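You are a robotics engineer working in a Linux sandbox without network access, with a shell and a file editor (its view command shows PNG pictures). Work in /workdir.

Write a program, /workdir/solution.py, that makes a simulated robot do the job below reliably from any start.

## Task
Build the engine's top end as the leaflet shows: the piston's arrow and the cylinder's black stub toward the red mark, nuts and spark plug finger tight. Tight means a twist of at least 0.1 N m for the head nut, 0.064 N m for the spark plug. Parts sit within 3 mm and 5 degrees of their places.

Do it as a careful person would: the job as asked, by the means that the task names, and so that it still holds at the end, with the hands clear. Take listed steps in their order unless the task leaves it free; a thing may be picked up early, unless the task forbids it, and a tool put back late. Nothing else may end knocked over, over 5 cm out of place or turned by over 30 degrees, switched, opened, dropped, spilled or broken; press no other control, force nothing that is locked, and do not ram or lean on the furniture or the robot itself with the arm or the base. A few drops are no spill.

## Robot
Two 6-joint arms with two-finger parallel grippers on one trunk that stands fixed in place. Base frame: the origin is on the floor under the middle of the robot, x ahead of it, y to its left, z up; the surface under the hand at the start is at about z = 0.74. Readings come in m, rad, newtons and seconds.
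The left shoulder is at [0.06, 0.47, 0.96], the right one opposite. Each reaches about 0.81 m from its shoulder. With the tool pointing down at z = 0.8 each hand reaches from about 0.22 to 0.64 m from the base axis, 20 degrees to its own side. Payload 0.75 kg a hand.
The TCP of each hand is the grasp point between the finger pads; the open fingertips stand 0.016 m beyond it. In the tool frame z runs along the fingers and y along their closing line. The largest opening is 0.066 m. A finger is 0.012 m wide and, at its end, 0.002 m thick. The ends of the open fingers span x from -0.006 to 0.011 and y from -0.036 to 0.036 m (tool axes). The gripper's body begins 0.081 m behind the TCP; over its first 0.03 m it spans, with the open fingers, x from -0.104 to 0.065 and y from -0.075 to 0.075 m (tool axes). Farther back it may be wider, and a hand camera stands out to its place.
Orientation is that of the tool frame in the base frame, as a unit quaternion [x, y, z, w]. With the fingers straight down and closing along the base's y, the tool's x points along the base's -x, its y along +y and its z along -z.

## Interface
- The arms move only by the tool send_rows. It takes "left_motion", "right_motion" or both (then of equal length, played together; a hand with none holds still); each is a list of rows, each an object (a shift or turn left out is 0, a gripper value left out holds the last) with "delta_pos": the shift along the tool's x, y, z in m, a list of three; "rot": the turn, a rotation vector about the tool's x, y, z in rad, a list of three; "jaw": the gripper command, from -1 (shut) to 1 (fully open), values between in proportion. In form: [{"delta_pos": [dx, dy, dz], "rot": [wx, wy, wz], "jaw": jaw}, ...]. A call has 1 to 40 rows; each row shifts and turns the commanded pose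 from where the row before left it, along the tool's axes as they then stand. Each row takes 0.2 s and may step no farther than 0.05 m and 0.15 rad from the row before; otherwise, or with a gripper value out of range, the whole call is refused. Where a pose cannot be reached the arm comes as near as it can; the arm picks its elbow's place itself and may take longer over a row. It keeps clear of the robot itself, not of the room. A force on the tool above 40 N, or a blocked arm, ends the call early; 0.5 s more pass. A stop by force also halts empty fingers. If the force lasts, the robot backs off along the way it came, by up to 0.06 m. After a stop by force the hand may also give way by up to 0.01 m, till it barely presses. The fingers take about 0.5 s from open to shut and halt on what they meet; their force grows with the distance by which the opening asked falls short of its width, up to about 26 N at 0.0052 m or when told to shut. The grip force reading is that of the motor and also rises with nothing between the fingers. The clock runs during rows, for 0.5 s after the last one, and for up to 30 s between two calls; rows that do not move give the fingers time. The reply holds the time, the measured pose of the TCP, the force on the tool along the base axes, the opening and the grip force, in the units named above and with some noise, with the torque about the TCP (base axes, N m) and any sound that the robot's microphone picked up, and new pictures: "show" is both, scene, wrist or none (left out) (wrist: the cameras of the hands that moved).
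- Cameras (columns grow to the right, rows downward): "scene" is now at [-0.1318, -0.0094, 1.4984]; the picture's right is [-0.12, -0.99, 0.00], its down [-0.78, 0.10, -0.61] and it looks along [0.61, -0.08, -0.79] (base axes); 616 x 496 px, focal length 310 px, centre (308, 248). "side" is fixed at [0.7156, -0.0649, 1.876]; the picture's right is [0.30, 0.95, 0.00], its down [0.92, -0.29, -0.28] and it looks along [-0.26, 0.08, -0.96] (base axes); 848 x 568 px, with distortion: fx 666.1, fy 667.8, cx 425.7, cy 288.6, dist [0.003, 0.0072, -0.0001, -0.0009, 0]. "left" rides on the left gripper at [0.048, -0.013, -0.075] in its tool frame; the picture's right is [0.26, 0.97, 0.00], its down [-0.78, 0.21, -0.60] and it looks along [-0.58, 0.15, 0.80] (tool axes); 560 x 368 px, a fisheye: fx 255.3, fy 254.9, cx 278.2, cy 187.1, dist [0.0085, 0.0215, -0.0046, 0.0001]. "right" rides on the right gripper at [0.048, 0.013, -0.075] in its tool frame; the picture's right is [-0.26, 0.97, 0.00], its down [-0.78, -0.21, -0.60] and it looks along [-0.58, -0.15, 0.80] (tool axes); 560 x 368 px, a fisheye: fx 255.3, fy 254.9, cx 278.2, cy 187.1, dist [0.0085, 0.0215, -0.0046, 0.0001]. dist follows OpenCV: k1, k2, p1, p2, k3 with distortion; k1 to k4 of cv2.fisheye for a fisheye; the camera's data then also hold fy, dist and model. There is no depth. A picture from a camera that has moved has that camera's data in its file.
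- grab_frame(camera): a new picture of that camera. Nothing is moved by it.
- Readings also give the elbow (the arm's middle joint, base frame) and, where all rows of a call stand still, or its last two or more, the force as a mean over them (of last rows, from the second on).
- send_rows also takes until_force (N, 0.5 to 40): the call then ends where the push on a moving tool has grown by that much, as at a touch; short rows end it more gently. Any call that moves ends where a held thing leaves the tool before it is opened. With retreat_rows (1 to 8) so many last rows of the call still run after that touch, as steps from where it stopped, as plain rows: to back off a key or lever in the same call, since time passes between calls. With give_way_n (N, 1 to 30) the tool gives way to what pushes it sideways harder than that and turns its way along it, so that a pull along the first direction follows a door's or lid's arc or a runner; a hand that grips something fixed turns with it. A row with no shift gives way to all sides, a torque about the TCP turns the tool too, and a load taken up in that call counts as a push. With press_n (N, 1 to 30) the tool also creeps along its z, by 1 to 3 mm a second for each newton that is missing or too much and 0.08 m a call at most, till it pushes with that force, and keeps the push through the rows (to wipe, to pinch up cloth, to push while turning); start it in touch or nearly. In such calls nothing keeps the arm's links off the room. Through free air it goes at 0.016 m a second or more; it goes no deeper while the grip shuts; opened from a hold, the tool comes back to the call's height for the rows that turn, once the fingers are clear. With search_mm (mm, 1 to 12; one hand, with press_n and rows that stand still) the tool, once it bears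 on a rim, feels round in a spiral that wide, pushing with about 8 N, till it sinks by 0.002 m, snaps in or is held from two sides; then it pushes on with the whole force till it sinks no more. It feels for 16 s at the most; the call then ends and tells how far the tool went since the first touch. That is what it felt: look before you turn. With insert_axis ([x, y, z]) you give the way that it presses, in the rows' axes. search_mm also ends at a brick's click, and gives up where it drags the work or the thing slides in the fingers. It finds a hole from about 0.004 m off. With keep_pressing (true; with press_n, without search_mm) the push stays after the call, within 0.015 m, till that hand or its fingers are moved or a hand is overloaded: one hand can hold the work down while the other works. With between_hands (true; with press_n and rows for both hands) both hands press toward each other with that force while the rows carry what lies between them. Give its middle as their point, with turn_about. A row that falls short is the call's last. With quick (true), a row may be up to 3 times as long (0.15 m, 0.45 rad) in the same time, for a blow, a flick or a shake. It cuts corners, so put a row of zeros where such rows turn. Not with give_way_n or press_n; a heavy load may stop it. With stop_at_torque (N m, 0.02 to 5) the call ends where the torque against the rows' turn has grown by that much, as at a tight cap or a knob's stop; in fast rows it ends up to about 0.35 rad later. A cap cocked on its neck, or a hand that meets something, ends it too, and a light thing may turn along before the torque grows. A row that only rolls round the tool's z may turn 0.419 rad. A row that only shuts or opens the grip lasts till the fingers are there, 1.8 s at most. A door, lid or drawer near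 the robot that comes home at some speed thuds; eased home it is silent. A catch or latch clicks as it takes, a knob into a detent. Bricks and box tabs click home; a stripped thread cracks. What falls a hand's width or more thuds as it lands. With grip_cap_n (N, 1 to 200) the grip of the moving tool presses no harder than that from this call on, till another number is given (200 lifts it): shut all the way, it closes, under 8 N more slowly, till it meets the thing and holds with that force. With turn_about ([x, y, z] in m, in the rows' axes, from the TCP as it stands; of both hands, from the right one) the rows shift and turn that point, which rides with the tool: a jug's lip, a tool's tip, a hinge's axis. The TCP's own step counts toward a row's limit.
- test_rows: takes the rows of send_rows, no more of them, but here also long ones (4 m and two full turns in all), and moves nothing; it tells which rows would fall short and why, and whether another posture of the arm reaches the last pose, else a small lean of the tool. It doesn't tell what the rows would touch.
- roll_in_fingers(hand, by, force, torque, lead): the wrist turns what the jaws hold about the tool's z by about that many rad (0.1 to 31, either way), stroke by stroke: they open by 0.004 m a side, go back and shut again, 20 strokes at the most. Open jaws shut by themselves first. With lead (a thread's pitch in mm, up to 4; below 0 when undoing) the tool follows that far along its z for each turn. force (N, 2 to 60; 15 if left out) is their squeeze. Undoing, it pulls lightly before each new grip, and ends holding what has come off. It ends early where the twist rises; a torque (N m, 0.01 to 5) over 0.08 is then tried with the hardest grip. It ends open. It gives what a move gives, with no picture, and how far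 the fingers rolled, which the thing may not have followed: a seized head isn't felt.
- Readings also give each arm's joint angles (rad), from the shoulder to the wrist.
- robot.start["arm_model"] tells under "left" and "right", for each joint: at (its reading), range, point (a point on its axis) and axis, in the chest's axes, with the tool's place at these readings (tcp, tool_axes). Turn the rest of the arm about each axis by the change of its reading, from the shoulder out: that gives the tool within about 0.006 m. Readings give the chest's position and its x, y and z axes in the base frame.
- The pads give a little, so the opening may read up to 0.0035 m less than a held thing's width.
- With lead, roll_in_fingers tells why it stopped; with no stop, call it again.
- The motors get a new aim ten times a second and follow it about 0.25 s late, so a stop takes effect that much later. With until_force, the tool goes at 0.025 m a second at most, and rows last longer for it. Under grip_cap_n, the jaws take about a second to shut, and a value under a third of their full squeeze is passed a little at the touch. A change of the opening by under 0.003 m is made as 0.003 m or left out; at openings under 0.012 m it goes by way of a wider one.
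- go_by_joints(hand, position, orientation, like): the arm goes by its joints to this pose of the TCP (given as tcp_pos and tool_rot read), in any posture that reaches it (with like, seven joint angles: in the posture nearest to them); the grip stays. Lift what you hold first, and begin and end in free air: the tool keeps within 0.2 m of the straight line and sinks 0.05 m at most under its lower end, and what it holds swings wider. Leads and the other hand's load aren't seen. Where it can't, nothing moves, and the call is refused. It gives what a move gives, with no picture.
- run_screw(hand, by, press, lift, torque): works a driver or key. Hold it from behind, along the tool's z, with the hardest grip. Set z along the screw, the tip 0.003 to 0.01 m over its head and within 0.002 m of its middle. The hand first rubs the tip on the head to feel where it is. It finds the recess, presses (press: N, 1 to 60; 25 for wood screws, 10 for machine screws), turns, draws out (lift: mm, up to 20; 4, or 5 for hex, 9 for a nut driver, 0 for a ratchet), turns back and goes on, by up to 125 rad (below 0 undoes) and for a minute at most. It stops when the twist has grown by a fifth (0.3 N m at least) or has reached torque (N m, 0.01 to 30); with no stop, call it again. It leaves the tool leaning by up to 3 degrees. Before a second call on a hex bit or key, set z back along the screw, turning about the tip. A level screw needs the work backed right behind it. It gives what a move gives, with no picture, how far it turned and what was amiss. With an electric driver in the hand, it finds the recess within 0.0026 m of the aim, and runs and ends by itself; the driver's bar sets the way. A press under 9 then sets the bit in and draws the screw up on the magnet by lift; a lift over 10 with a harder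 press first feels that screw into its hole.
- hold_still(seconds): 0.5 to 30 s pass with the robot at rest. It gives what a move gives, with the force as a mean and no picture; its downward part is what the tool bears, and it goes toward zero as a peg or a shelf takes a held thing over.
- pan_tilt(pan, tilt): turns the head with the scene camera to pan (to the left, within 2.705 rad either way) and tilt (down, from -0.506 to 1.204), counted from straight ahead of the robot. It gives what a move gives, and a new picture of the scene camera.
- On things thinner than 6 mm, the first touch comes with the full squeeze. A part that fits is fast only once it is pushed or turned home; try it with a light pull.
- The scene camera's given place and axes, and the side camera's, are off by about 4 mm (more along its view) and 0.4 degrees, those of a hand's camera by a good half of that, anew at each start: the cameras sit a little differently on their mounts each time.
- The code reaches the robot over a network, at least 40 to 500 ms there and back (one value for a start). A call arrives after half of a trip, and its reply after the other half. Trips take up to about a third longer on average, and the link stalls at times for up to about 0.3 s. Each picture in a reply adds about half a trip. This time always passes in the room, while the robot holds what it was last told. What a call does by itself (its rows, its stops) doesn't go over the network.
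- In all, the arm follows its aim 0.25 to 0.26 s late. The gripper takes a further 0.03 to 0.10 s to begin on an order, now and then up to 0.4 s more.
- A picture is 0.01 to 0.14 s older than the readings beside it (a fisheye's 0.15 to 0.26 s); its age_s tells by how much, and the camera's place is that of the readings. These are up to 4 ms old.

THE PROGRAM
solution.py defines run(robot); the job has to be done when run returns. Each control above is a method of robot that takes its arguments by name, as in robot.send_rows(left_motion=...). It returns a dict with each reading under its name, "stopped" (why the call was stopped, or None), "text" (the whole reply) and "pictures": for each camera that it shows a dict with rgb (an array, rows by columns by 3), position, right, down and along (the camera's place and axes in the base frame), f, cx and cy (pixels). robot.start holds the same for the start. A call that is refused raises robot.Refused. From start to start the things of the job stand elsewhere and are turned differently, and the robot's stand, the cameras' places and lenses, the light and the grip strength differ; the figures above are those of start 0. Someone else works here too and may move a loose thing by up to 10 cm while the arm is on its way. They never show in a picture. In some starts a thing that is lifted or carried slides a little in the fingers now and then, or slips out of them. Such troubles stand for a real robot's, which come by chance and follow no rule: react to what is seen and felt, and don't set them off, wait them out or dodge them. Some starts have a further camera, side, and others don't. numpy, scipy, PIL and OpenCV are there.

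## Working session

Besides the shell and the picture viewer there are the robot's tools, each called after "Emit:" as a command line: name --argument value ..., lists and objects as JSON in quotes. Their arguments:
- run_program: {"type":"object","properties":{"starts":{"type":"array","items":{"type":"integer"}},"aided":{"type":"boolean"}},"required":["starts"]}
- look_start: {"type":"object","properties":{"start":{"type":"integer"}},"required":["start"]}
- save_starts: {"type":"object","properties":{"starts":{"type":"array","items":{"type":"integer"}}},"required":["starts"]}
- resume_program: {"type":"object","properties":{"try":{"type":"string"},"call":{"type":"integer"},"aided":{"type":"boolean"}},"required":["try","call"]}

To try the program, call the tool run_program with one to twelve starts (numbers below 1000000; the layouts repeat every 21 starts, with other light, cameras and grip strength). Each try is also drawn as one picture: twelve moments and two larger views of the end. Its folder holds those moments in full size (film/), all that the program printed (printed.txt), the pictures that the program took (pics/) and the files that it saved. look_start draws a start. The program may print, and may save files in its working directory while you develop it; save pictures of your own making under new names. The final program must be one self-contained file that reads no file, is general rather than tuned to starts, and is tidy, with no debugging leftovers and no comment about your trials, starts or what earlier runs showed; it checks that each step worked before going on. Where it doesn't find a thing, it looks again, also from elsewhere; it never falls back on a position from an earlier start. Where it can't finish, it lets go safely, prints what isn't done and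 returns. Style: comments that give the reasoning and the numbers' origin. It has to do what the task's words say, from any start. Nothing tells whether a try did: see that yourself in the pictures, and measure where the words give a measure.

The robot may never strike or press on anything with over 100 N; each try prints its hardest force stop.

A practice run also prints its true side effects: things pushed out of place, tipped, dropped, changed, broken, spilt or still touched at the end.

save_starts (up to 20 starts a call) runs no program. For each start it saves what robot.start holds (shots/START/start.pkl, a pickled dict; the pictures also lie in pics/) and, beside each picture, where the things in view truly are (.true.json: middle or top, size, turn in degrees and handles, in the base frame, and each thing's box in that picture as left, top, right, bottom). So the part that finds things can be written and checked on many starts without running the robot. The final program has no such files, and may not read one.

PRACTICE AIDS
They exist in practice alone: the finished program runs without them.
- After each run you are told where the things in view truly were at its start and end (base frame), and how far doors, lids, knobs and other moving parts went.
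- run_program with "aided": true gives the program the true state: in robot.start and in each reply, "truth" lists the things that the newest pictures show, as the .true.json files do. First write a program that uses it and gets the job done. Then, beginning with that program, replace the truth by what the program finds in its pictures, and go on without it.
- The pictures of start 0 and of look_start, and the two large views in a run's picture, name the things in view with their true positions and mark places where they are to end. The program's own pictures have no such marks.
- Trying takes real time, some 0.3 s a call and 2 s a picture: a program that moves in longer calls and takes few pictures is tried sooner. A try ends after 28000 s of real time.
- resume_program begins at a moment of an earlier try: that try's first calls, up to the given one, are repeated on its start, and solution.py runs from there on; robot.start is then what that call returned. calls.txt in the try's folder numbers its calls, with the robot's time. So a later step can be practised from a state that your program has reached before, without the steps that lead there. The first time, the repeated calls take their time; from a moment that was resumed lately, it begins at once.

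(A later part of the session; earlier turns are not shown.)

```bash
cd /workdir; cat src/d_parts.py; grep -n "inspect\|spotted\|TROUBLE" runs/018_start38/notes.txt | sed -n '1,200p' | tail -50
```

```text
# ----------------------------------------------------------------------------------------------
# The work.  All sizes were measured in the hands' pictures, in mm.  The engine's frame stands on
# the table under the middle of its plate, with x toward the red mark.  A part's frame is that
# which it has on the engine, with the origin in the middle of its underside.
# ----------------------------------------------------------------------------------------------

TABLE = 0.74
PLATE, BOARD = 8.0, 10.0                    # thickness of the engine's plate and of a parts board
DECK, EYE, STUD_TOP = 92.2, 125.3, 172.8    # heights of the deck, the rod's eye and the studs' ends
STUDS = [(26.0 * a, 20.5 * b) for a in (1, -1) for b in (1, -1)]
SHEET = 1.2                                 # thickness of a gasket
HEAD_TOP, BOSS = 15.2, 21.6                 # heights of the head's top face and of the plug's seat
PLUG_THREAD = 10.4                          # length of the plug's thread
GASKET_REST = (-60, -55)                    # where on its board a gasket lies, on two blocks
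PIN_HOLE = 16.0                             # height of the pin's hole in the piston
OUTLINE = box(80, 58, 6.6)                  # shared by the deck, the gaskets, cylinder and head
UNDER, HALF_TURN = pose(R=rx(np.pi)), pose(R=rz(np.pi))
DOWN = np.diag([-1.0, 1, -1])               # the tool with its fingers down, closing along y


def pierced(shape, z, hole, dark):
    for stud in STUDS:
        shape.mark(ring(hole, 24, stud), z, dark=dark)
    return shape


def engine_shape():
    s = Shape().prism(box(190, 140), 0, PLATE, edges='tbo', dark=1)
    s.mark(np.array([[61.7, -22.9], [91, 0], [61.7, 22.9]]), 8.2, dark=0)
    for a, b in np.sign(STUDS):
        s.mark(ring(16.5, 24, (83 * a, 58 * b)), 9.3, dark=-1)
    for a, b in np.sign(STUDS):
        s.prism(ring(12, 12, (83 * a, 58 * b)), PLATE, 15, edges='')
    s.prism(box(104, 46), PLATE, 22, edges='')
    s.prism(ring(80, 12), -29, 29, pose((0, 0, 48)) @ ALONG_Y, edges='')
    s.prism(ring(30, 12), -39, 39, pose((0, 0, 48)) @ ALONG_Y, edges='')
    s.prism(ring(13, 12), -54, 54, pose((0, 0, 48)) @ ALONG_Y, edges='')
    s.prism(box(80.4, 58.3, 6.8), 45, DECK, edges='t', dark=-1).mark(ring(36.3), DECK)
    for stud in STUDS:
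        s.prism(ring(7.2, 32, stud), DECK, STUD_TOP - 2, edges='s')
        s.prism(ring(7.2, 32, stud), STUD_TOP - 2, STUD_TOP, edges='tso', taper=0.65)
    eye = pose((0, 0, EYE)) @ ALONG_Y
    s.prism(ring(17.2), -6, 6, eye).mark(ring(11.3), 6, eye, 0).mark(ring(11.3), 6, eye @ UNDER, 0)
    return s.prism(box(10.2, 5.8), DECK, EYE - 8, edges='s').done()


def gasket_shape(bore):
    s = Shape().prism(OUTLINE, 0, SHEET, edges='t').mark(ring(bore), SHEET, dark=0)
    return pierced(s, SHEET, 8.8, 0).done()


def piston_shape():
    s = Shape().prism(ring(35.4), 0, 31.6, edges='bs')
    for side in (ALONG_Y, inv(ALONG_Y)):
        s.mark(ring(10.4, 24), 17.3, pose((0, 0, PIN_HOLE)) @ side)
    s.prism(ring(35.4), 31.6, 34, edges='tbs', taper=0.92)
    arrow = [(13, 0), (1.7, 8), (1.7, 2.5), (-11.4, 2.5), (-11.4, -2.5), (1.7, -2.5), (1.7, -8)]
    return s.mark(np.array(arrow), 34).done()


def pin_shape():
    """Unlike the other parts it has its origin in its middle, and its axis along x."""
    s = Shape().prism(ring(9.9, 32), -14.4, 14.4, ALONG_X, edges='s')
    for end in (ALONG_X, inv(ALONG_X)):
        s.prism(ring(9.9, 32), 14.4, 16, end, edges='tbso', taper=0.66).mark(ring(5.3, 24), 16, end)
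    return s.done()


def cylinder_shape():
    s = pierced(Shape().prism(OUTLINE, 0, 54).mark(ring(35.5), 54), 54, 8.4, 1)
    return s.prism(ring(21, 24), 40, 50, pose((0, 0, 20.5)) @ ALONG_X, edges='ts').done()


def cylinder_walls():
    """The same with its bore, into which a finger may reach."""
    s = Shape()
    for side in (-1, 1):
        s.prism(box(22, 58, at=(29 * side, 0)), 0, 54).prism(box(80, 14, at=(0, 22 * side)), 0, 54)
    return s.done()


def head_shape():
    s = Shape().prism(OUTLINE, 0, HEAD_TOP).ribs(OUTLINE, (2.8, 6, 9, 12.4))
    pierced(s, HEAD_TOP, 8.8, 1).prism(ring(22.3), HEAD_TOP, BOSS).mark(ring(11), BOSS)
    for x in (-26, 26):
        for y in (-6.9, 0, 6.9):
            s.prism(box(25.5, 1.1, at=(x, y)), HEAD_TOP, BOSS, edges='tso')
    return s.done()


def nut_shape():
    s = Shape().prism(ring(16.6, 32), 0, 1, edges='bso').mark(ring(7.8, 24), 0, UNDER)
    s.prism(ring(16.6, 32), 1, 3.2, edges='', taper=0.78).prism(hexagon(12.8), 2.9, 15.4)
    return s.prism(hexagon(12.8), 15.4, 16, edges='', taper=0.87).mark(hexagon(7.5), 16).done()


def plug_shape():
    s = Shape().prism(ring(9.3, 24), 0, PLUG_THREAD, edges='bs')
    s.prism(ring(14.6, 24), PLUG_THREAD, 15.6, edges='bs').prism(hexagon(16), 15.6, 26.8)
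    s.prism(ring(12.6, 24), 26.8, 42, edges='s', taper=0.93).prism(ring(10.8, 24), 42, 52.4, edges='ts')
    return s.prism(ring(3.9, 24), 52.4, 62, edges='tso').done()


def board_shape(rest, height):
    """A parts board with the two blocks under its gasket, and a rest for another part."""
    s = Shape().prism(box(230, 210), 0, BOARD, edges='t')
    for x in (-30, 30):
        s.prism(box(12, 36, at=np.add(GASKET_REST, (x, 0))), BOARD, 22, edges='')
    return s.prism(rest, BOARD, height, edges='').done()


def leaflet_shape():
    """An A3 sheet that leans back on a prop; x runs backward from the middle of its foot."""
    side = np.array([(-10, 0), (130, 275), (200, 0)])
    s = Shape().block(*(np.insert(side, 1, y, axis=1) for y in (-215, 215)), edges='')
    return s.mark(box(297, 420, at=(148.5, 0)), 0.3, pose(R=ry(-63 * DEG)), dark=-1).done()


ENGINE, LEAFLET = engine_shape(), leaflet_shape()
PIN_BOARD = board_shape(box(16, 18.5, at=(60, -52)), 20.5)
PLUG_BOARD = board_shape(ring(22, 12, (60, 55)), 26)
PLUG_RING = Shape().prism(ring(22, 12, (60, 55)), BOARD, 26).done()


# The hand, in the tool's frame.  The fingers' inner faces lean, so that they pinch at their tips.
FINGER = np.array([[8.39, 16.46], [-1.54, 16.13], [-25.8, -51], [19.7, -41]])       # x and z
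KNUCKLE = np.array([[19, -37], [-26, -45], [-28.5, -52], [-19, -80], [18, -80], [26, -52]])
TIP = np.array([3.4, 0, 16.3]) * MM
FULL_OPENING = 0.066


def finger_faces(z):
    """How far a finger's inner and outer face stand off the half opening, at this z."""
    return -0.035 + 0.101 * (17 - z), 1.42 + 0.446 * (17 - z)


@lru_cache(maxsize=32)
def hand_shape(opening_mm):
    s = Shape()
    for side in (-1, 1):
        for outline, faces, edges in ((FINGER, finger_faces(FINGER[:, 1]), 'tbso'),
                                      (KNUCKLE, np.outer([6.5, 26], np.ones(6)), '')):
            s.block(*(np.c_[outline[:, 0], side * (opening_mm / 2 + y), outline[:, 1]]
                      for y in faces), edges=edges)
    s.prism(box(56, 150), -112, -81, edges='').prism(box(60, 64), -225, -112, edges='')
    s.prism(box(76, 46, at=(-66, 0)), -135, -81, edges='')
    return s.prism(box(30, 50, at=(50, 0)), -115, -81, edges='').done()


def hand_balls():
    """Balls (x, y, z, radius, finger) that fill the hand; finger is -1 or 1, and 0 for its body."""
    balls = []
    for z in (16, 14, 11.5, 8.5, 5, 1, -4, -10, -17, -25, -34):
        inner, outer = finger_faces(z)
        x0, x1 = (np.interp(-z, -FINGER[k, 1], FINGER[k, 0]) for k in ([1, 2], [0, 3]))
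        r = (outer - inner) / 2
        row = [(x, inner + r, min(z, 16.3 - r), r) for x in np.linspace(x0 + r, x1 - r, 4 if z > 0 else 3)]
        row += [(x, inner, z, 0) for x in (x0, x1)]
        balls += [(x, side * y, z, r, side) for x, y, z, r in row for side in (-1, 1)]
    balls += [(x, side * 16, z, 12, side) for x in (-16, 0, 15) for z in (-49, -68) for side in (-1, 1)]
    balls += [(x, y, -97, 17, 0) for x in (-12, 12) for y in (-60, -36, -12, 12, 36, 60)]
    balls += [(x, y, -100, 19, 0) for x in (-87, -66) for y in (-8, 8)]
    balls += [(-80, 0, -120, 22, 0), (-45, 0, -118, 16, 0), (42, 0, -108, 16, 0)]
    balls += [(53, y, -84, 14, 0) for y in (-13, 13)]
    balls += [(0, 0, z, 36, 0) for z in (-138, -168, -200)]
    return np.array(balls, float) * [MM, MM, MM, MM, 1]


HAND_BALLS = hand_balls()


def grips(points, azimuths, pitches, bite, width, cost=0.0):
    """Grips in a part's frame: fingers down on a point, pitched about their closing line, then
    turned about the part's z.  The fingertips go `bite` mm beyond the point."""
    pad = pose(bite * MM * Z - TIP)
    return [(pose(np.array(point) * MM, rz(a * DEG) @ ry(-p * DEG) @ DOWN) @ pad, width * MM, cost)
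            for point in points for a in azimuths for p in pitches]


class Kind:
    """What is known of a kind of part: its shape and colour, the turns that leave it the same, the
    ways it may lie, its grips (tool pose, width between the fingers, and how poor a grip it is),
    the force to hold it with, and its weight as the shoulder's sag tells it, both in N."""

    def __init__(self, name, shape, colour, turns, rests, *grips, squeeze=200, weight=0.0, walls=None):
        self.name, self.shape, self.colour, self.walls = name, shape, colour, walls or shape
        self.squeeze, self.weight = squeeze, weight
        self.turns, self.rests = pose(R=turns), pose(R=np.vstack(rests)) @ pose(-shape.middle)
        self.grips, self.widths, self.costs = map(np.array, zip(*sum(grips, [])))
        self.openings = np.minimum(self.widths + 0.014, FULL_OPENING)
        points = np.vstack([shape.corners, shape.point])
        self.skin = points[np.unique(np.rint(points / 0.012), axis=0, return_index=True)[1]]


def spun(step, span=360):
    return rz(np.arange(0, span, step) * DEG)


def lying(rolls):
    """On its side, with these turns about its own axis, and pointing any way."""
    return np.vstack(spun(12)[:, None] @ ry(np.pi / 2) @ rolls)


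PITCHES, ALL_PITCHES = range(-35, 56, 5), range(-130, 131, 10)
SHEET_GRIPS = [grips([(x, 0, SHEET / 2)], (0, 180), PITCHES, 4, 58, (x / 20) ** 2) for x in (-24, -12, 0, 12, 24)]
BASE_GASKET = Kind('base gasket', gasket_shape(37.8), 'green', spun(180), [spun(6, 180)], *SHEET_GRIPS, squeeze=10)
HEAD_GASKET = Kind('head gasket', gasket_shape(36.5), 'copper', spun(180), [spun(6, 180)], *SHEET_GRIPS, squeeze=10)
PISTON = Kind('piston', piston_shape(), 'grey', spun(360), [spun(12), lying(spun(90))],
              grips([(0, 0, 28.5)], range(0, 360, 10), range(-20, 66, 5), 2.5, 35.4), weight=0.5)
PIN = Kind('pin', pin_shape(), 'grey', np.vstack(spun(180)[:, None] @ rx(np.arange(0, 360, 15) * DEG)),
           [spun(10, 180)], grips([(-11, 0, 0), (11, 0, 0)], (0, 180), range(-35, 66, 5), 2.5, 10))
CYLINDER = Kind('cylinder', cylinder_shape(), 'grey', spun(360), [spun(6)],
                grips([(0, 0, 45)], (0, 180), PITCHES, 10, 58),
                grips([(-28.9, 0, 55), (28.9, 0, 55)], (90, 270), range(-15, 51, 5), 8, 23, 3.0),
                weight=3.3, walls=cylinder_walls())
HEAD = Kind('head', head_shape(), 'grey', spun(180), [spun(6, 180)],
            *(grips([(x, 0, 11)], (0, 180), PITCHES, 3, 58, (x / 10) ** 2) for x in (-10, 0, 10)),
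            *(grips([(0, 0, HEAD_TOP + 1.8 + 5 * abs(np.sin(p * DEG)))], range(0, 360, 10), [p], 0, 22.2, 3.0)
              for p in range(-60, 71, 5)), weight=1.3)
NUT = Kind('nut', nut_shape(), 'brass', spun(60), [spun(10, 60), lying(spun(30, 60)), spun(15, 60) @ rx(np.pi)],
           grips([(0, 0, 11)], range(0, 360, 60), ALL_PITCHES, 2, 13),
           grips([(0, 0, 10)], range(30, 360, 60), ALL_PITCHES, 2, 15, 2.0))
PLUG = Kind('plug', plug_shape(), 'grey', spun(60), [lying(spun(30, 60))],
            grips([(0, 0, 22)], range(0, 360, 60), ALL_PITCHES, 2.5, 16),
            grips([(0, 0, 35)], range(0, 360, 15), range(-110, 111, 10), 3, 12.2, 0.5))
# The large ones come first, so that no small part is seen in a large one's details.
PARTS = [CYLINDER, HEAD, BASE_GASKET, HEAD_GASKET, PISTON, PLUG, PIN] + [NUT] * len(STUDS)
763: 493 1233   inspect 493_right head 0.47 False False
767: 495 1238   inspect 495_right head 0.56 False False
772: 497 1244   inspect 497_right head 0.41 False False
777: 499 1249   spotted 499_right head 0.56 TRUE [205. 196.  18.] yaw -117.0/63 tilt 9/8 est-true [ 3.  -1.9 -2.2]
782: 501 1253   inspect 501_right head 0.48 False False
786: 503 1258   inspect 503_right head 0.57 False False
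791: 505 1264   inspect 505_right head 0.40 False False
796: 507 1269   spotted 507_right head 0.57 TRUE [205. 196.  18.] yaw -117.0/63 tilt 9/8 est-true [ 2.7 -2.1 -1.9]
801: 509 1273   inspect 509_right head 0.48 False False
805: 511 1278   inspect 511_right head 0.57 False False
810: 513 1285   inspect 513_right head 0.43 False False
815: 515 1289   spotted 515_right head 0.55 TRUE [205. 196.  18.] yaw -117.0/63 tilt 9/8 est-true [ 2.5 -2.1 -1.6]
820: 517 1293   inspect 517_right head 0.49 False False
824: 519 1298   inspect 519_right head 0.56 False False
829: 521 1305   inspect 521_right head 0.45 False False
830: 521 1305 TROUBLE the head isn't to be found
835: 523 1310   spotted 523_right head 0.56 TRUE [205. 196.  18.] yaw -117.0/63 tilt 9/8 est-true [ 2.6 -2.1 -1.8]
840: 525 1313   inspect 525_right head 0.49 False False
844: 527 1318   inspect 527_right head 0.46 False False
849: 529 1325   inspect 529_right head 0.40 False False
854: 531 1330   spotted 531_right head 0.55 TRUE [205. 196.  18.] yaw -117.0/63 tilt 9/8 est-true [ 2.9 -2.  -2.1]
859: 533 1334   inspect 533_right head 0.49 False False
863: 535 1339   inspect 535_right head 0.47 False False
868: 537 1345   inspect 537_right head 0.41 False False
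873: 539 1350   spotted 539_right head 0.56 TRUE [205. 196.  18.] yaw -117.0/63 tilt 9/8 est-true [ 2.5 -2.4 -1.7]
878: 541 1354   inspect 541_right head 0.42 False False
882: 543 1359   inspect 543_right head 0.57 False False
887: 545 1366   inspect 545_right head 0.42 False False
892: 547 1371   spotted 547_right head 0.55 TRUE [205. 196.  18.] yaw -117.0/63 tilt 9/8 est-true [ 2.7 -2.  -1.7]
897: 549 1374   inspect 549_right head 0.43 False False
901: 551 1380   inspect 551_right head 0.57 False False
906: 553 1386   inspect 553_right head 0.42 False False
907: 553 1386 TROUBLE the head isn't to be found
912: 555 1391   spotted 555_right head 0.54 TRUE [205. 196.  18.] yaw -117.0/63 tilt 9/8 est-true [ 2.7 -2.3 -1.9]
917: 557 1395   inspect 557_right head 0.37 False False
921: 559 1400   inspect 559_right head 0.47 False False
926: 561 1407   inspect 561_right head 0.42 False False
931: 563 1411   spotted 563_right head 0.56 TRUE [205. 196.  18.] yaw -117.0/63 tilt 9/8 est-true [ 2.8 -2.1 -1.9]
936: 565 1415   inspect 565_right head 0.50 False False
940: 567 1420   inspect 567_right head 0.55 False False
945: 569 1427   inspect 569_right head 0.43 False False
950: 571 1431   spotted 571_right head 0.56 TRUE [205. 196.  18.] yaw -117.0/63 tilt 9/8 est-true [ 2.8 -2.2 -1.9]
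955: 573 1435   inspect 573_right head 0.47 False False
959: 575 1440   inspect 575_right head 0.56 False False
964: 577 1446   inspect 577_right head 0.36 False False
969: 579 1451   spotted 579_right head 0.54 TRUE [205. 196.  18.] yaw -117.0/63 tilt 9/8 est-true [ 2.6 -2.3 -1.7]
974: 581 1455   inspect 581_right head 0.43 False False
978: 583 1460   inspect 583_right head 0.56 False False
983: 585 1467   inspect 585_right head 0.41 False False
984: 585 1467 TROUBLE the head isn't to be found
```

```bash
cd /workdir; cat src/c_view.py; cat dev/ov.py dev/det.py
```

```text
# ----------------------------------------------------------------------------------------------
# Pictures, and the fitting of a shape's edges to them.  Poses here are in the camera's frame.
# ----------------------------------------------------------------------------------------------

EDGE_CONTRAST = 5.0     # grey levels per pixel at which an edge counts half; grain stays below 2
DIRECTIONS = 8


def sample(image, uv):
    uv = uv.astype(np.float32)
    flat = uv.reshape(-1, uv.shape[-2], 2)
    out = cv2.remap(image, flat[..., 0], flat[..., 1], cv2.INTER_LINEAR)
    return out.reshape(uv.shape[:-1] + image.shape[2:])


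def grown(mask, pixels):
    return cv2.dilate(mask.astype(np.uint8), np.ones((2 * pixels + 1,) * 2)) > 0


class View:
    def __init__(self, picture):
        self.rgb = np.asarray(picture['rgb'], np.uint8)
        u, _, vt = np.linalg.svd(np.array([picture[k] for k in ('right', 'down', 'along')]).T)
        self.told = pose(picture['position'], u @ vt)
        self.T = self.told
        self.f = np.array([picture['f'], picture.get('fy', picture['f'])], float)
        self.c = np.array([picture['cx'], picture['cy']], float) - 0.5
        self.fisheye = picture.get('model') == 'fisheye'
        self.k = np.asarray(picture['dist'], float)[:4] if self.fisheye else np.zeros(4)
        self.height, self.width = self.rgb.shape[:2]
        self.soft = cv2.GaussianBlur(self.rgb.astype(np.float32), (0, 0), 0.6)
        # Brass is as bright as the table but holds less blue, so yellowness is a fourth channel.
        green, blue = self.soft[..., 1], self.soft[..., 2]
        self.yellow = (green - blue) / (green + blue + 30)
        channels = np.dstack([self.soft, 300 * cv2.GaussianBlur(self.yellow, (0, 0), 0.5)]) * 1.1
        self.gx = cv2.Scharr(channels, -1, 1, 0, scale=1 / 32)
        self.gy = cv2.Scharr(channels, -1, 0, 1, scale=1 / 32)
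        self.clear = np.zeros((self.height, self.width), np.uint8)
        self.clear[3:-3, 3:-3] = 1
        if self.fisheye:
            # The lens blacks out the corners, from about 1.1 rad off its axis.
            v, u = np.mgrid[:self.height, :self.width]
            self.clear[np.hypot(u - self.c[0], v - self.c[1]) > 1.06 * self.f[0]] = 0
        self.covers = []
        self._maps = {}

    def _bend(self, angle):
        a2, k = angle * angle, self.k
        return 1 + a2 * (k[0] + a2 * (k[1] + a2 * (k[2] + a2 * k[3])))

    def pixel(self, points):
        if not self.fisheye:
            return points[..., :2] / np.maximum(points[..., 2:], 1e-3) * self.f + self.c
        r = np.hypot(points[..., 0], points[..., 1]) + 1e-12
        angle = np.minimum(np.arctan2(r, points[..., 2]), 1.6)
        return points[..., :2] * (angle * self._bend(angle) / r)[..., None] * self.f + self.c

    def ray(self, uv):
        xy = (np.asarray(uv, float) - self.c) / self.f
        if not self.fisheye:
            return unit(np.concatenate([xy, np.ones_like(xy[..., :1])], -1))
        r = np.linalg.norm(xy, axis=-1, keepdims=True) + 1e-12
        angle = r
        for _ in range(6):
            angle = r / self._bend(angle)
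        return np.concatenate([xy * np.sin(angle) / r, np.cos(angle)], -1)

    def project(self, points):
        """Pixels of points of the base frame."""
        return self.pixel(carry(inv(self.T), points))

    def on_level(self, uv, z):
        """Where the rays of these pixels meet the height z."""
        rays = self.ray(uv) @ self.T[:3, :3].T
        reach = (z - self.T[2, 3]) / np.minimum(rays[..., 2], -1e-3)
        return self.T[:3, 3] + rays * reach[..., None]

    def shows(self, uv):
        u = np.clip(np.rint(uv[..., 0]).astype(int), 0, self.width - 1)
        v = np.clip(np.rint(uv[..., 1]).astype(int), 0, self.height - 1)
        return self.clear[v, u] > 0

    def sees(self, points, margin=0.0):
        """Which points are in the picture, and not behind one of its covers."""
        seen = self.shows(self.pixel(points))
        for shape, T in self.covers:
            seen &= ~shape.hides(inv(T)[:3, 3], carry(inv(T), points), margin)
        return seen

    def covered(self, covers, margin, level=-1.0):
        """The pixels within a margin of these shapes, as far as they stand above a height."""
        v, u = np.mgrid[1.5:self.height:4, 1.5:self.width:4]
        ends = carry(inv(self.T), self.on_level(np.c_[u.ravel(), v.ravel()], level))
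        mask = np.zeros(u.size, np.uint8)
        for shape, T in covers:
            middle = carry(T, shape.middle)
            near = (unit(ends) @ middle) ** 2 > middle @ middle - shape.radius ** 2
            mask[near] |= shape.hides(inv(T)[:3, 3], carry(inv(T), ends[near]), 0.0)
        return grown(cv2.resize(mask.reshape(u.shape), (self.width, self.height),
                                interpolation=cv2.INTER_NEAREST), margin)

    def outline(self, shape, T):
        """The pixels that a small shape fills."""
        mask = np.zeros((self.height, self.width), np.uint8)
        for _, _, corners in shape.solids:
            cv2.fillConvexPoly(mask, cv2.convexHull(np.rint(self.pixel(carry(T, corners))).astype(np.int32)), 1)
        return mask > 0

    def blank(self, mask):
        self.clear[mask] = 0

    def keep_covers_near(self, middle, radius):
        """Forgets the covers that can't hide anything of this ball."""
        def near(shape, T):
            centre = carry(T, shape.middle)
            share = np.clip(centre @ middle / (middle @ middle), 0, 1)
            return norm(centre - share * middle) < shape.radius + radius * share + 0.01
        self.covers = [cover for cover in self.covers if near(*cover)]

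    def edges(self, shape, T, spacing=3.0):
        """The shape's edge points in sight: their numbers, pixels and normals in the picture."""
        eye = inv(T)[:3, 3]
        to_eye = unit(eye - shape.point)
        a, b = (to_eye * shape.face_a).sum(1), (to_eye * shape.face_b).sum(1)
        i = np.flatnonzero(np.where(shape.smooth, a * b < 0, np.maximum(a, b) > 0.08))
        uv = self.pixel(carry(T, shape.point[i]))
        along = self.pixel(carry(T, shape.point[i] + shape.step[i])) - uv
        length = np.linalg.norm(along, axis=1)
        keep = (np.diff(np.cumsum(length) // spacing, prepend=-1) > 0) & self.shows(uv)
        i, uv, along = i[keep], uv[keep], unit(along[keep])
        keep = ~shape.hides(eye, shape.point[i], -0.15 * MM, shape.solid[i]) & self.sees(carry(T, shape.point[i]))
        # An outline runs anticlockwise, so on a face in sight this normal points out of it.
        return i[keep], uv[keep], np.c_[-along[keep, 1], along[keep, 0]]

    def strength(self, uv, normal, dark):
        """How strong an edge with this normal is at these pixels (one row for each normal)."""
        gx, gy = sample(self.gx, uv), sample(self.gy, uv)
        nx, ny = normal[:, 0, None, None], normal[:, 1, None, None]
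        across, along = gx * nx + gy * ny, gy * nx - gx * ny
        power = np.sqrt((across ** 2).mean(-1)) - 0.7 * np.sqrt((along ** 2).mean(-1))
        wrong_way = across[..., :3].sum(-1) * dark[:, None] < 0
        return np.maximum(power, 0) * np.where(wrong_way, 0.25, 1.0)

    def direction_maps(self, spread):
        """For each of eight normals: how good an edge lies within `spread` pixels (0 to 1)."""
        if spread not in self._maps:
            xx, yy = (self.gx ** 2).mean(2), (self.gy ** 2).mean(2)
            xy = (self.gx * self.gy).mean(2)
            maps = []
            for a in np.arange(DIRECTIONS) * np.pi / DIRECTIONS:
                c, s = np.cos(a), np.sin(a)
                across = np.maximum(c * c * xx + 2 * c * s * xy + s * s * yy, 0)
                power = np.sqrt(across) - 1.2 * np.sqrt(np.maximum(xx + yy - across, 0))
                power = np.maximum(power, 0) ** 2
                good = (power / (power + EDGE_CONTRAST ** 2)).astype(np.float32)
                if spread:
                    good = cv2.dilate(good, np.ones((2 * spread + 1,) * 2, np.uint8))
                good = cv2.GaussianBlur(good, (0, 0), 0.5 + spread / 2)
                maps.append(np.where(self.clear > 0, good, 0.25))
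            self._maps[spread] = np.array(maps, np.float32)
        return self._maps[spread]

    def scan(self, shape, guesses, reach, spread=1, points=160):
        """Slides each guessed pose over the picture by up to `reach` pixels; the best come first."""
        maps = self.direction_maps(spread)
        line = np.arange(-(reach // (spread + 1)), reach // (spread + 1) + 1) * (spread + 1)
        du, dv = (g.ravel().astype(int) for g in np.meshgrid(line, line))
        found = []
        for T in guesses:
            _, uv, normal = self.edges(shape, T, 2.0)
            if len(uv) < 8:
                continue
            few = slice(None, None, len(uv) // points + 1)
            uv, normal = np.rint(uv[few]).astype(int), normal[few]
            k = np.rint(np.arctan2(normal[:, 1], normal[:, 0]) / np.pi * DIRECTIONS).astype(int)
            score = maps[(k % DIRECTIONS)[:, None], np.clip(uv[:, 1:] + dv, 0, self.height - 1),
                         np.clip(uv[:, :1] + du, 0, self.width - 1)].mean(0)
            best = np.argmax(score)
            middle = uv.mean(0)
            R = swing(self.ray(middle), self.ray(middle + [du[best], dv[best]]))
            found.append((float(score[best]), pose(R=R) @ T))
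        return sorted(found, key=lambda f: -f[0])

    def match(self, shape, T, width, spacing=3.0):
        """For each edge point: where, along its normal, the picture's edge lies, and how surely.

        All edges within three widths are weighed by contrast and nearness, against a constant
        that stands for "no edge here"; so clutter and hidden stretches pull little.
        """
        i, uv, normal = self.edges(shape, T, spacing)
        if len(i) < 6:
            return None
        offsets = np.arange(-np.ceil(3 * width + 1), np.ceil(3 * width + 1) + 0.1, 1.0)
        grid = uv[:, None] + normal[:, None] * offsets[:, None]
        g = self.strength(grid, normal, shape.dark[i]) * self.shows(grid)
        before, peak, after = g[:, :-2], g[:, 1:-1], g[:, 2:]
        is_peak = (peak > before) & (peak >= after)
        at = offsets[1:-1] + 0.5 * (before - after) / np.minimum(before - 2 * peak + after, -1e-6)
        at = np.where(is_peak, at, 0.0)
        good = is_peak * peak ** 2 / (peak ** 2 + EDGE_CONTRAST ** 2)
        weight = good * np.exp(-0.5 * (at / width) ** 2)
        total = weight.sum(1)
        return i, normal, (weight * at).sum(1) / (total + 1e-9), total / (total + 0.15), total

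    def slopes(self, points, normal, T):
        """How far edge points move along their normals for each of the six changes of T."""
        q = carry(T, points)
        uv = self.pixel(q)
        J = np.stack([((self.pixel(q + 1e-5 * axis) - uv) * normal).sum(1) * 1e5
                      for axis in T[:3, :3].T], 1)
        return np.c_[J, np.cross(points, J)]

    def fit(self, shape, T, cov, prior=None, width=3.0):
        """Draws the pose T onto the picture's edges, held by `cov` to `prior` (or to T)."""
        prior = T if prior is None else prior
        hold = np.linalg.inv(cov)
        widths = [w for w in (5.0, 4.0, 3.0, 2.3, 1.7, 1.3, 1.0) if w <= width] + [0.8] * 3
        for w in widths:
            found = self.match(shape, T, w)
            if found is None:
                return Fit(prior, cov, 0.0, 0)
            i, normal, miss, weight, total = found
            J = self.slopes(shape.point[i], normal, T)
            # Neighbours along an edge share their error, so each counts as good to a pixel only.
            info = J.T @ (J * weight[:, None]) / max(w, 1.0) ** 2
            pull = J.T @ (weight * miss) / max(w, 1.0) ** 2
            T = nudged(T, np.linalg.solve(info + hold, pull + hold @ change_between(T, prior)))
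        return Fit(T, np.linalg.inv(info + hold), float(np.minimum(total, 1).mean()), len(i))


class Fit:
    """A fitted pose with its doubt; `score` is the share of its `count` edge points that match."""

    def __init__(self, T, cov, score, count):
        self.T, self.cov, self.score, self.count = T, cov, score, count
        self.surprise, self.good = 0.0, False

"""usage: ov.py run_start pic[:what] ... [-s scale] [-r radius_px] [-n]  overlay of the fits on the pictures"""
import sys,pickle,glob
exec(''.join(open(f).read() for f in sorted(glob.glob('/workdir/src/[a-y]_*.py'))))
np.set_printoptions(linewidth=200,suppress=True,precision=3)
def load(run): return pickle.load(open('/workdir/runs/%s/dev.pkl'%run,'rb'))
def view_of(D,name):
    p=dict(D['pics'][name]); p['rgb']=cv2.imdecode(p['rgb'],1); return View(p)
ONLY=False
def overlay(D,name,what=None,scale=2,rad=None,plain=False,gain=1.0):
    v=view_of(D,name); fits=[f for f in D['fits'] if f['pic']==name]
    im=cv2.resize(np.clip(255*(v.rgb/255.)**(1/gain),0,255).astype(np.uint8),None,fx=scale,fy=scale,interpolation=cv2.INTER_CUBIC)
    mid=None
    for f in fits:
        sh=eval(f['shape']); v.covers=[(eval(k),T) for k,T in f['covers'] if k]
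        i,uv,n=v.edges(sh,f['T'],2.5)
        if what and what in f['what']: mid=v.pixel(carry(f['T'],sh.middle if f['what']!='engine' else np.array([0,0,.13])))
        if plain or (ONLY and what not in f['what']): continue
        for p in (uv+0.5)*scale-0.5: cv2.circle(im,(int(round(p[0])),int(round(p[1]))),0 if scale<3 else 1,(0,255,0) if f['good'] else (255,0,0),-1)
    if rad and mid is not None:
        c=(np.clip(mid,rad,[v.width-rad,v.height-rad])*scale).astype(int); r=int(rad*scale); im=im[max(c[1]-r,0):c[1]+r,max(c[0]-r,0):c[0]+r].copy()
    cv2.putText(im,name,(4,14),0,0.5,(255,255,0),1); return im
def montage(ims,path='/workdir/view/a.png',width=1700):
    h=max(i.shape[0] for i in ims); w=max(i.shape[1] for i in ims); n=max(1,min(len(ims),width//w))
    out=np.zeros((h*((len(ims)+n-1)//n),w*n,3),np.uint8)
    for k,i in enumerate(ims): out[k//n*h:k//n*h+i.shape[0],k%n*w:k%n*w+i.shape[1]]=i
    cv2.imwrite(path,out[...,::-1])
if __name__=='__main__':
    import argparse
    ap=argparse.ArgumentParser(); ap.add_argument('items',nargs='+'); ap.add_argument('-s',type=float,default=1.4); ap.add_argument('-r',type=int); ap.add_argument('-n',action='store_true'); ap.add_argument('-g',type=float,default=1.0); ap.add_argument('-w'); ap.add_argument('-o',action='store_true')
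    a=ap.parse_args(); ims=[]; ONLY=a.o
    for it in a.items:
        if '_start' in it: D=load(it); continue
        name,_,what=it.partition(':')
        for nm in ([name] if '_' in name else [k for k in D['pics'] if k.startswith('%03d_'%int(name))]):
            ims.append(overlay(D,nm,what or a.w,a.s,a.r,a.n,a.g))
    montage(ims)
exec(open('/workdir/dev/plan.py').read()); exec('def load'+open('/workdir/dev/ov.py').read().split("if __name__")[0].split('def load')[1])
def prep(run):
    D=load(run); n=int(run.split('start')[1]); job=bare(n%21)
    f=[f for f in D['fits'] if f['what']=='engine' and f['good'] and f['pic']<'024'][-1]; E=f['cam']@f['T']
    put_at(job.engine,pose((*E[:2,3],TABLE),rz(heading(E[:3,0]))),flat_doubt(1,0.3)); job.bounds=np.array([(0.25,-0.63),(0.78,0.5)])
    truth={}
    for f in D['fits']:
        if f['pic']<'055':
            for t in f['truth'] or []: truth[(t['name'],)+tuple(np.round(t['centre'],2))]=t
    return D,job,list(truth.values())
def pose_view(D,job,name):
    f=[f for f in D['fits'] if f['pic']==name][-1]; v=view_of(D,name); v.name=name
    for a in job.arms: a.error[:]=0; a.q=job.home(a); a._pose=None; job.belief.forget(a,np.diag(np.r_[SLOP,SAG*0+1e-6,SLOP]**2))
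    if 'scene' in name: v.camera=Frame(job.belief,f['cam'],doubt(3,0.4))
    else:
        a=getattr(job,name.split('_')[1]); h=[g for g in D['fits'] if g['pic']==name and g['what']=='hand '+a.side]
        if h: a.camera.set(inv(h[0]['T']),doubt(0.2,0.1),a); a.opening=float(h[0]['shape'][11:-1])*MM
        a.q=joints_for(a.side,f['cam']@inv(a.camera.local)); a._pose=None; v.camera=a.camera
    job.arrange(v); return v
```

```bash
cd /workdir; export OMP_NUM_THREADS=1; python dev/ov.py 018_start38 499 501 503 505 -s 1.5 -n; ls runs/018_start38 | head -30; cat dev/plan.py | head -60
```

```text
calls.txt
dev.pkl
film
film.png
notes.txt
pics
printed.txt
snap_s1_56.b64
snap_s2_106.b64
snap_s3_188.b64
snap_s4_236.b64
snap_s5_342.b64
snap_s6_406.b64
solution.py
import sys,pickle,glob,time
exec(''.join(open(f).read() for f in sorted(glob.glob('/workdir/src/[a-y]_*.py'))+['/workdir/dev/harness.py']))
import json,os
def truth_of(n):
    truth=[]
    for m in (n%21,n%21+21):
        for f in glob.glob('/workdir/shots/%d/pics/*.true.json'%m): t=json.load(open(f)); truth+=t if isinstance(t,list) else t['things']
    return truth
class Rb: pass
def bare(n):
    r=Rb(); r.start=pickle.load(open('/workdir/shots/%d/start.pkl'%n,'rb')); return Job(r)
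def put_at(t,T,cov=doubt(1,1)): t.set(T,cov); t.trust=2
def from_truth(job,truth):
    kinds={NAMES[k.name]:k for k in PARTS}
    for t in truth:
        c=np.array(t['centre']); yaw=t['yaw']*DEG; k=kinds.get(t['name'])
        if 'board' in t['name']: put_at(job.boards['piston' not in t['name']],pose((c[0],c[1],TABLE),rz(yaw)))
        if 'leaflet' in t['name']: put_at(job.leaflet,pose((*c[:2],TABLE),rz(yaw+np.pi/2))@pose((-0.0965,0,0)))
        free=[p for p in job.parts if p.kind is k and not p.trust]
        if not free or any(x.kind is k and norm(x.middle-c)<0.012 for x in job.loose): continue
        if k is PIN: T=pose(c,rz(yaw+np.pi/2))
        elif t['tilt']>60: T=pose(c,rz(yaw)@ry(np.pi/2))@pose(-k.shape.middle)
        else: T=pose(c,rz(yaw+(k is NUT)*np.pi/6))@pose(-k.shape.middle*[0,0,1])
        put_at(free[0],T)
def homed(job):
    for a in job.arms: a.error[:]=0; a.q=job.home(a); a._pose=None; a.halt()
    return job
def fake(n):
    job=bare(n); E=json.load(open('/workdir/dev/engines.json'))[str(n%21)]
    put_at(job.engine,pose((*E,TABLE),rz(-np.pi/2)))
    job.room.append((WALL,pose((0.5,E[1]-0.595,0)))); job.bounds=np.array([(E[0]-0.203,E[1]-0.575),(0.78,0.5)])
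    from_truth(job,truth_of(n))
    return homed(job)
def real(n):
    if not os.path.exists('/workdir/dev/lay%d.pkl'%n): return fake(n)
    job=bare(n); L=pickle.load(open('/workdir/dev/lay%d.pkl'%n,'rb'))
    for t,T in zip(job.fixtures,L['fix']): put_at(t,T)
    for p,(T,_) in zip(job.parts,L['parts']):
        if p.kind is NUT and T[2,2]>0.95: T=pose(T[:3,3],rz(heading(T[:3,0])))
        put_at(p,T)
    tr=[t for t in truth_of(n) if t['name']=='finned cylinder']; c=job.part(CYLINDER)
    if tr and abs(wrap(heading(c.T[:3,0])-tr[0]['yaw']*DEG))>2: c.local=c.local@pose(R=rz(np.pi))
    E=job.engine.T[:2,3]; job.room.append((WALL,pose((0.5,E[1]-0.595,0)))); job.bounds=np.array([(E[0]-0.203,E[1]-0.575),(0.78,0.5)]); return homed(job)
```

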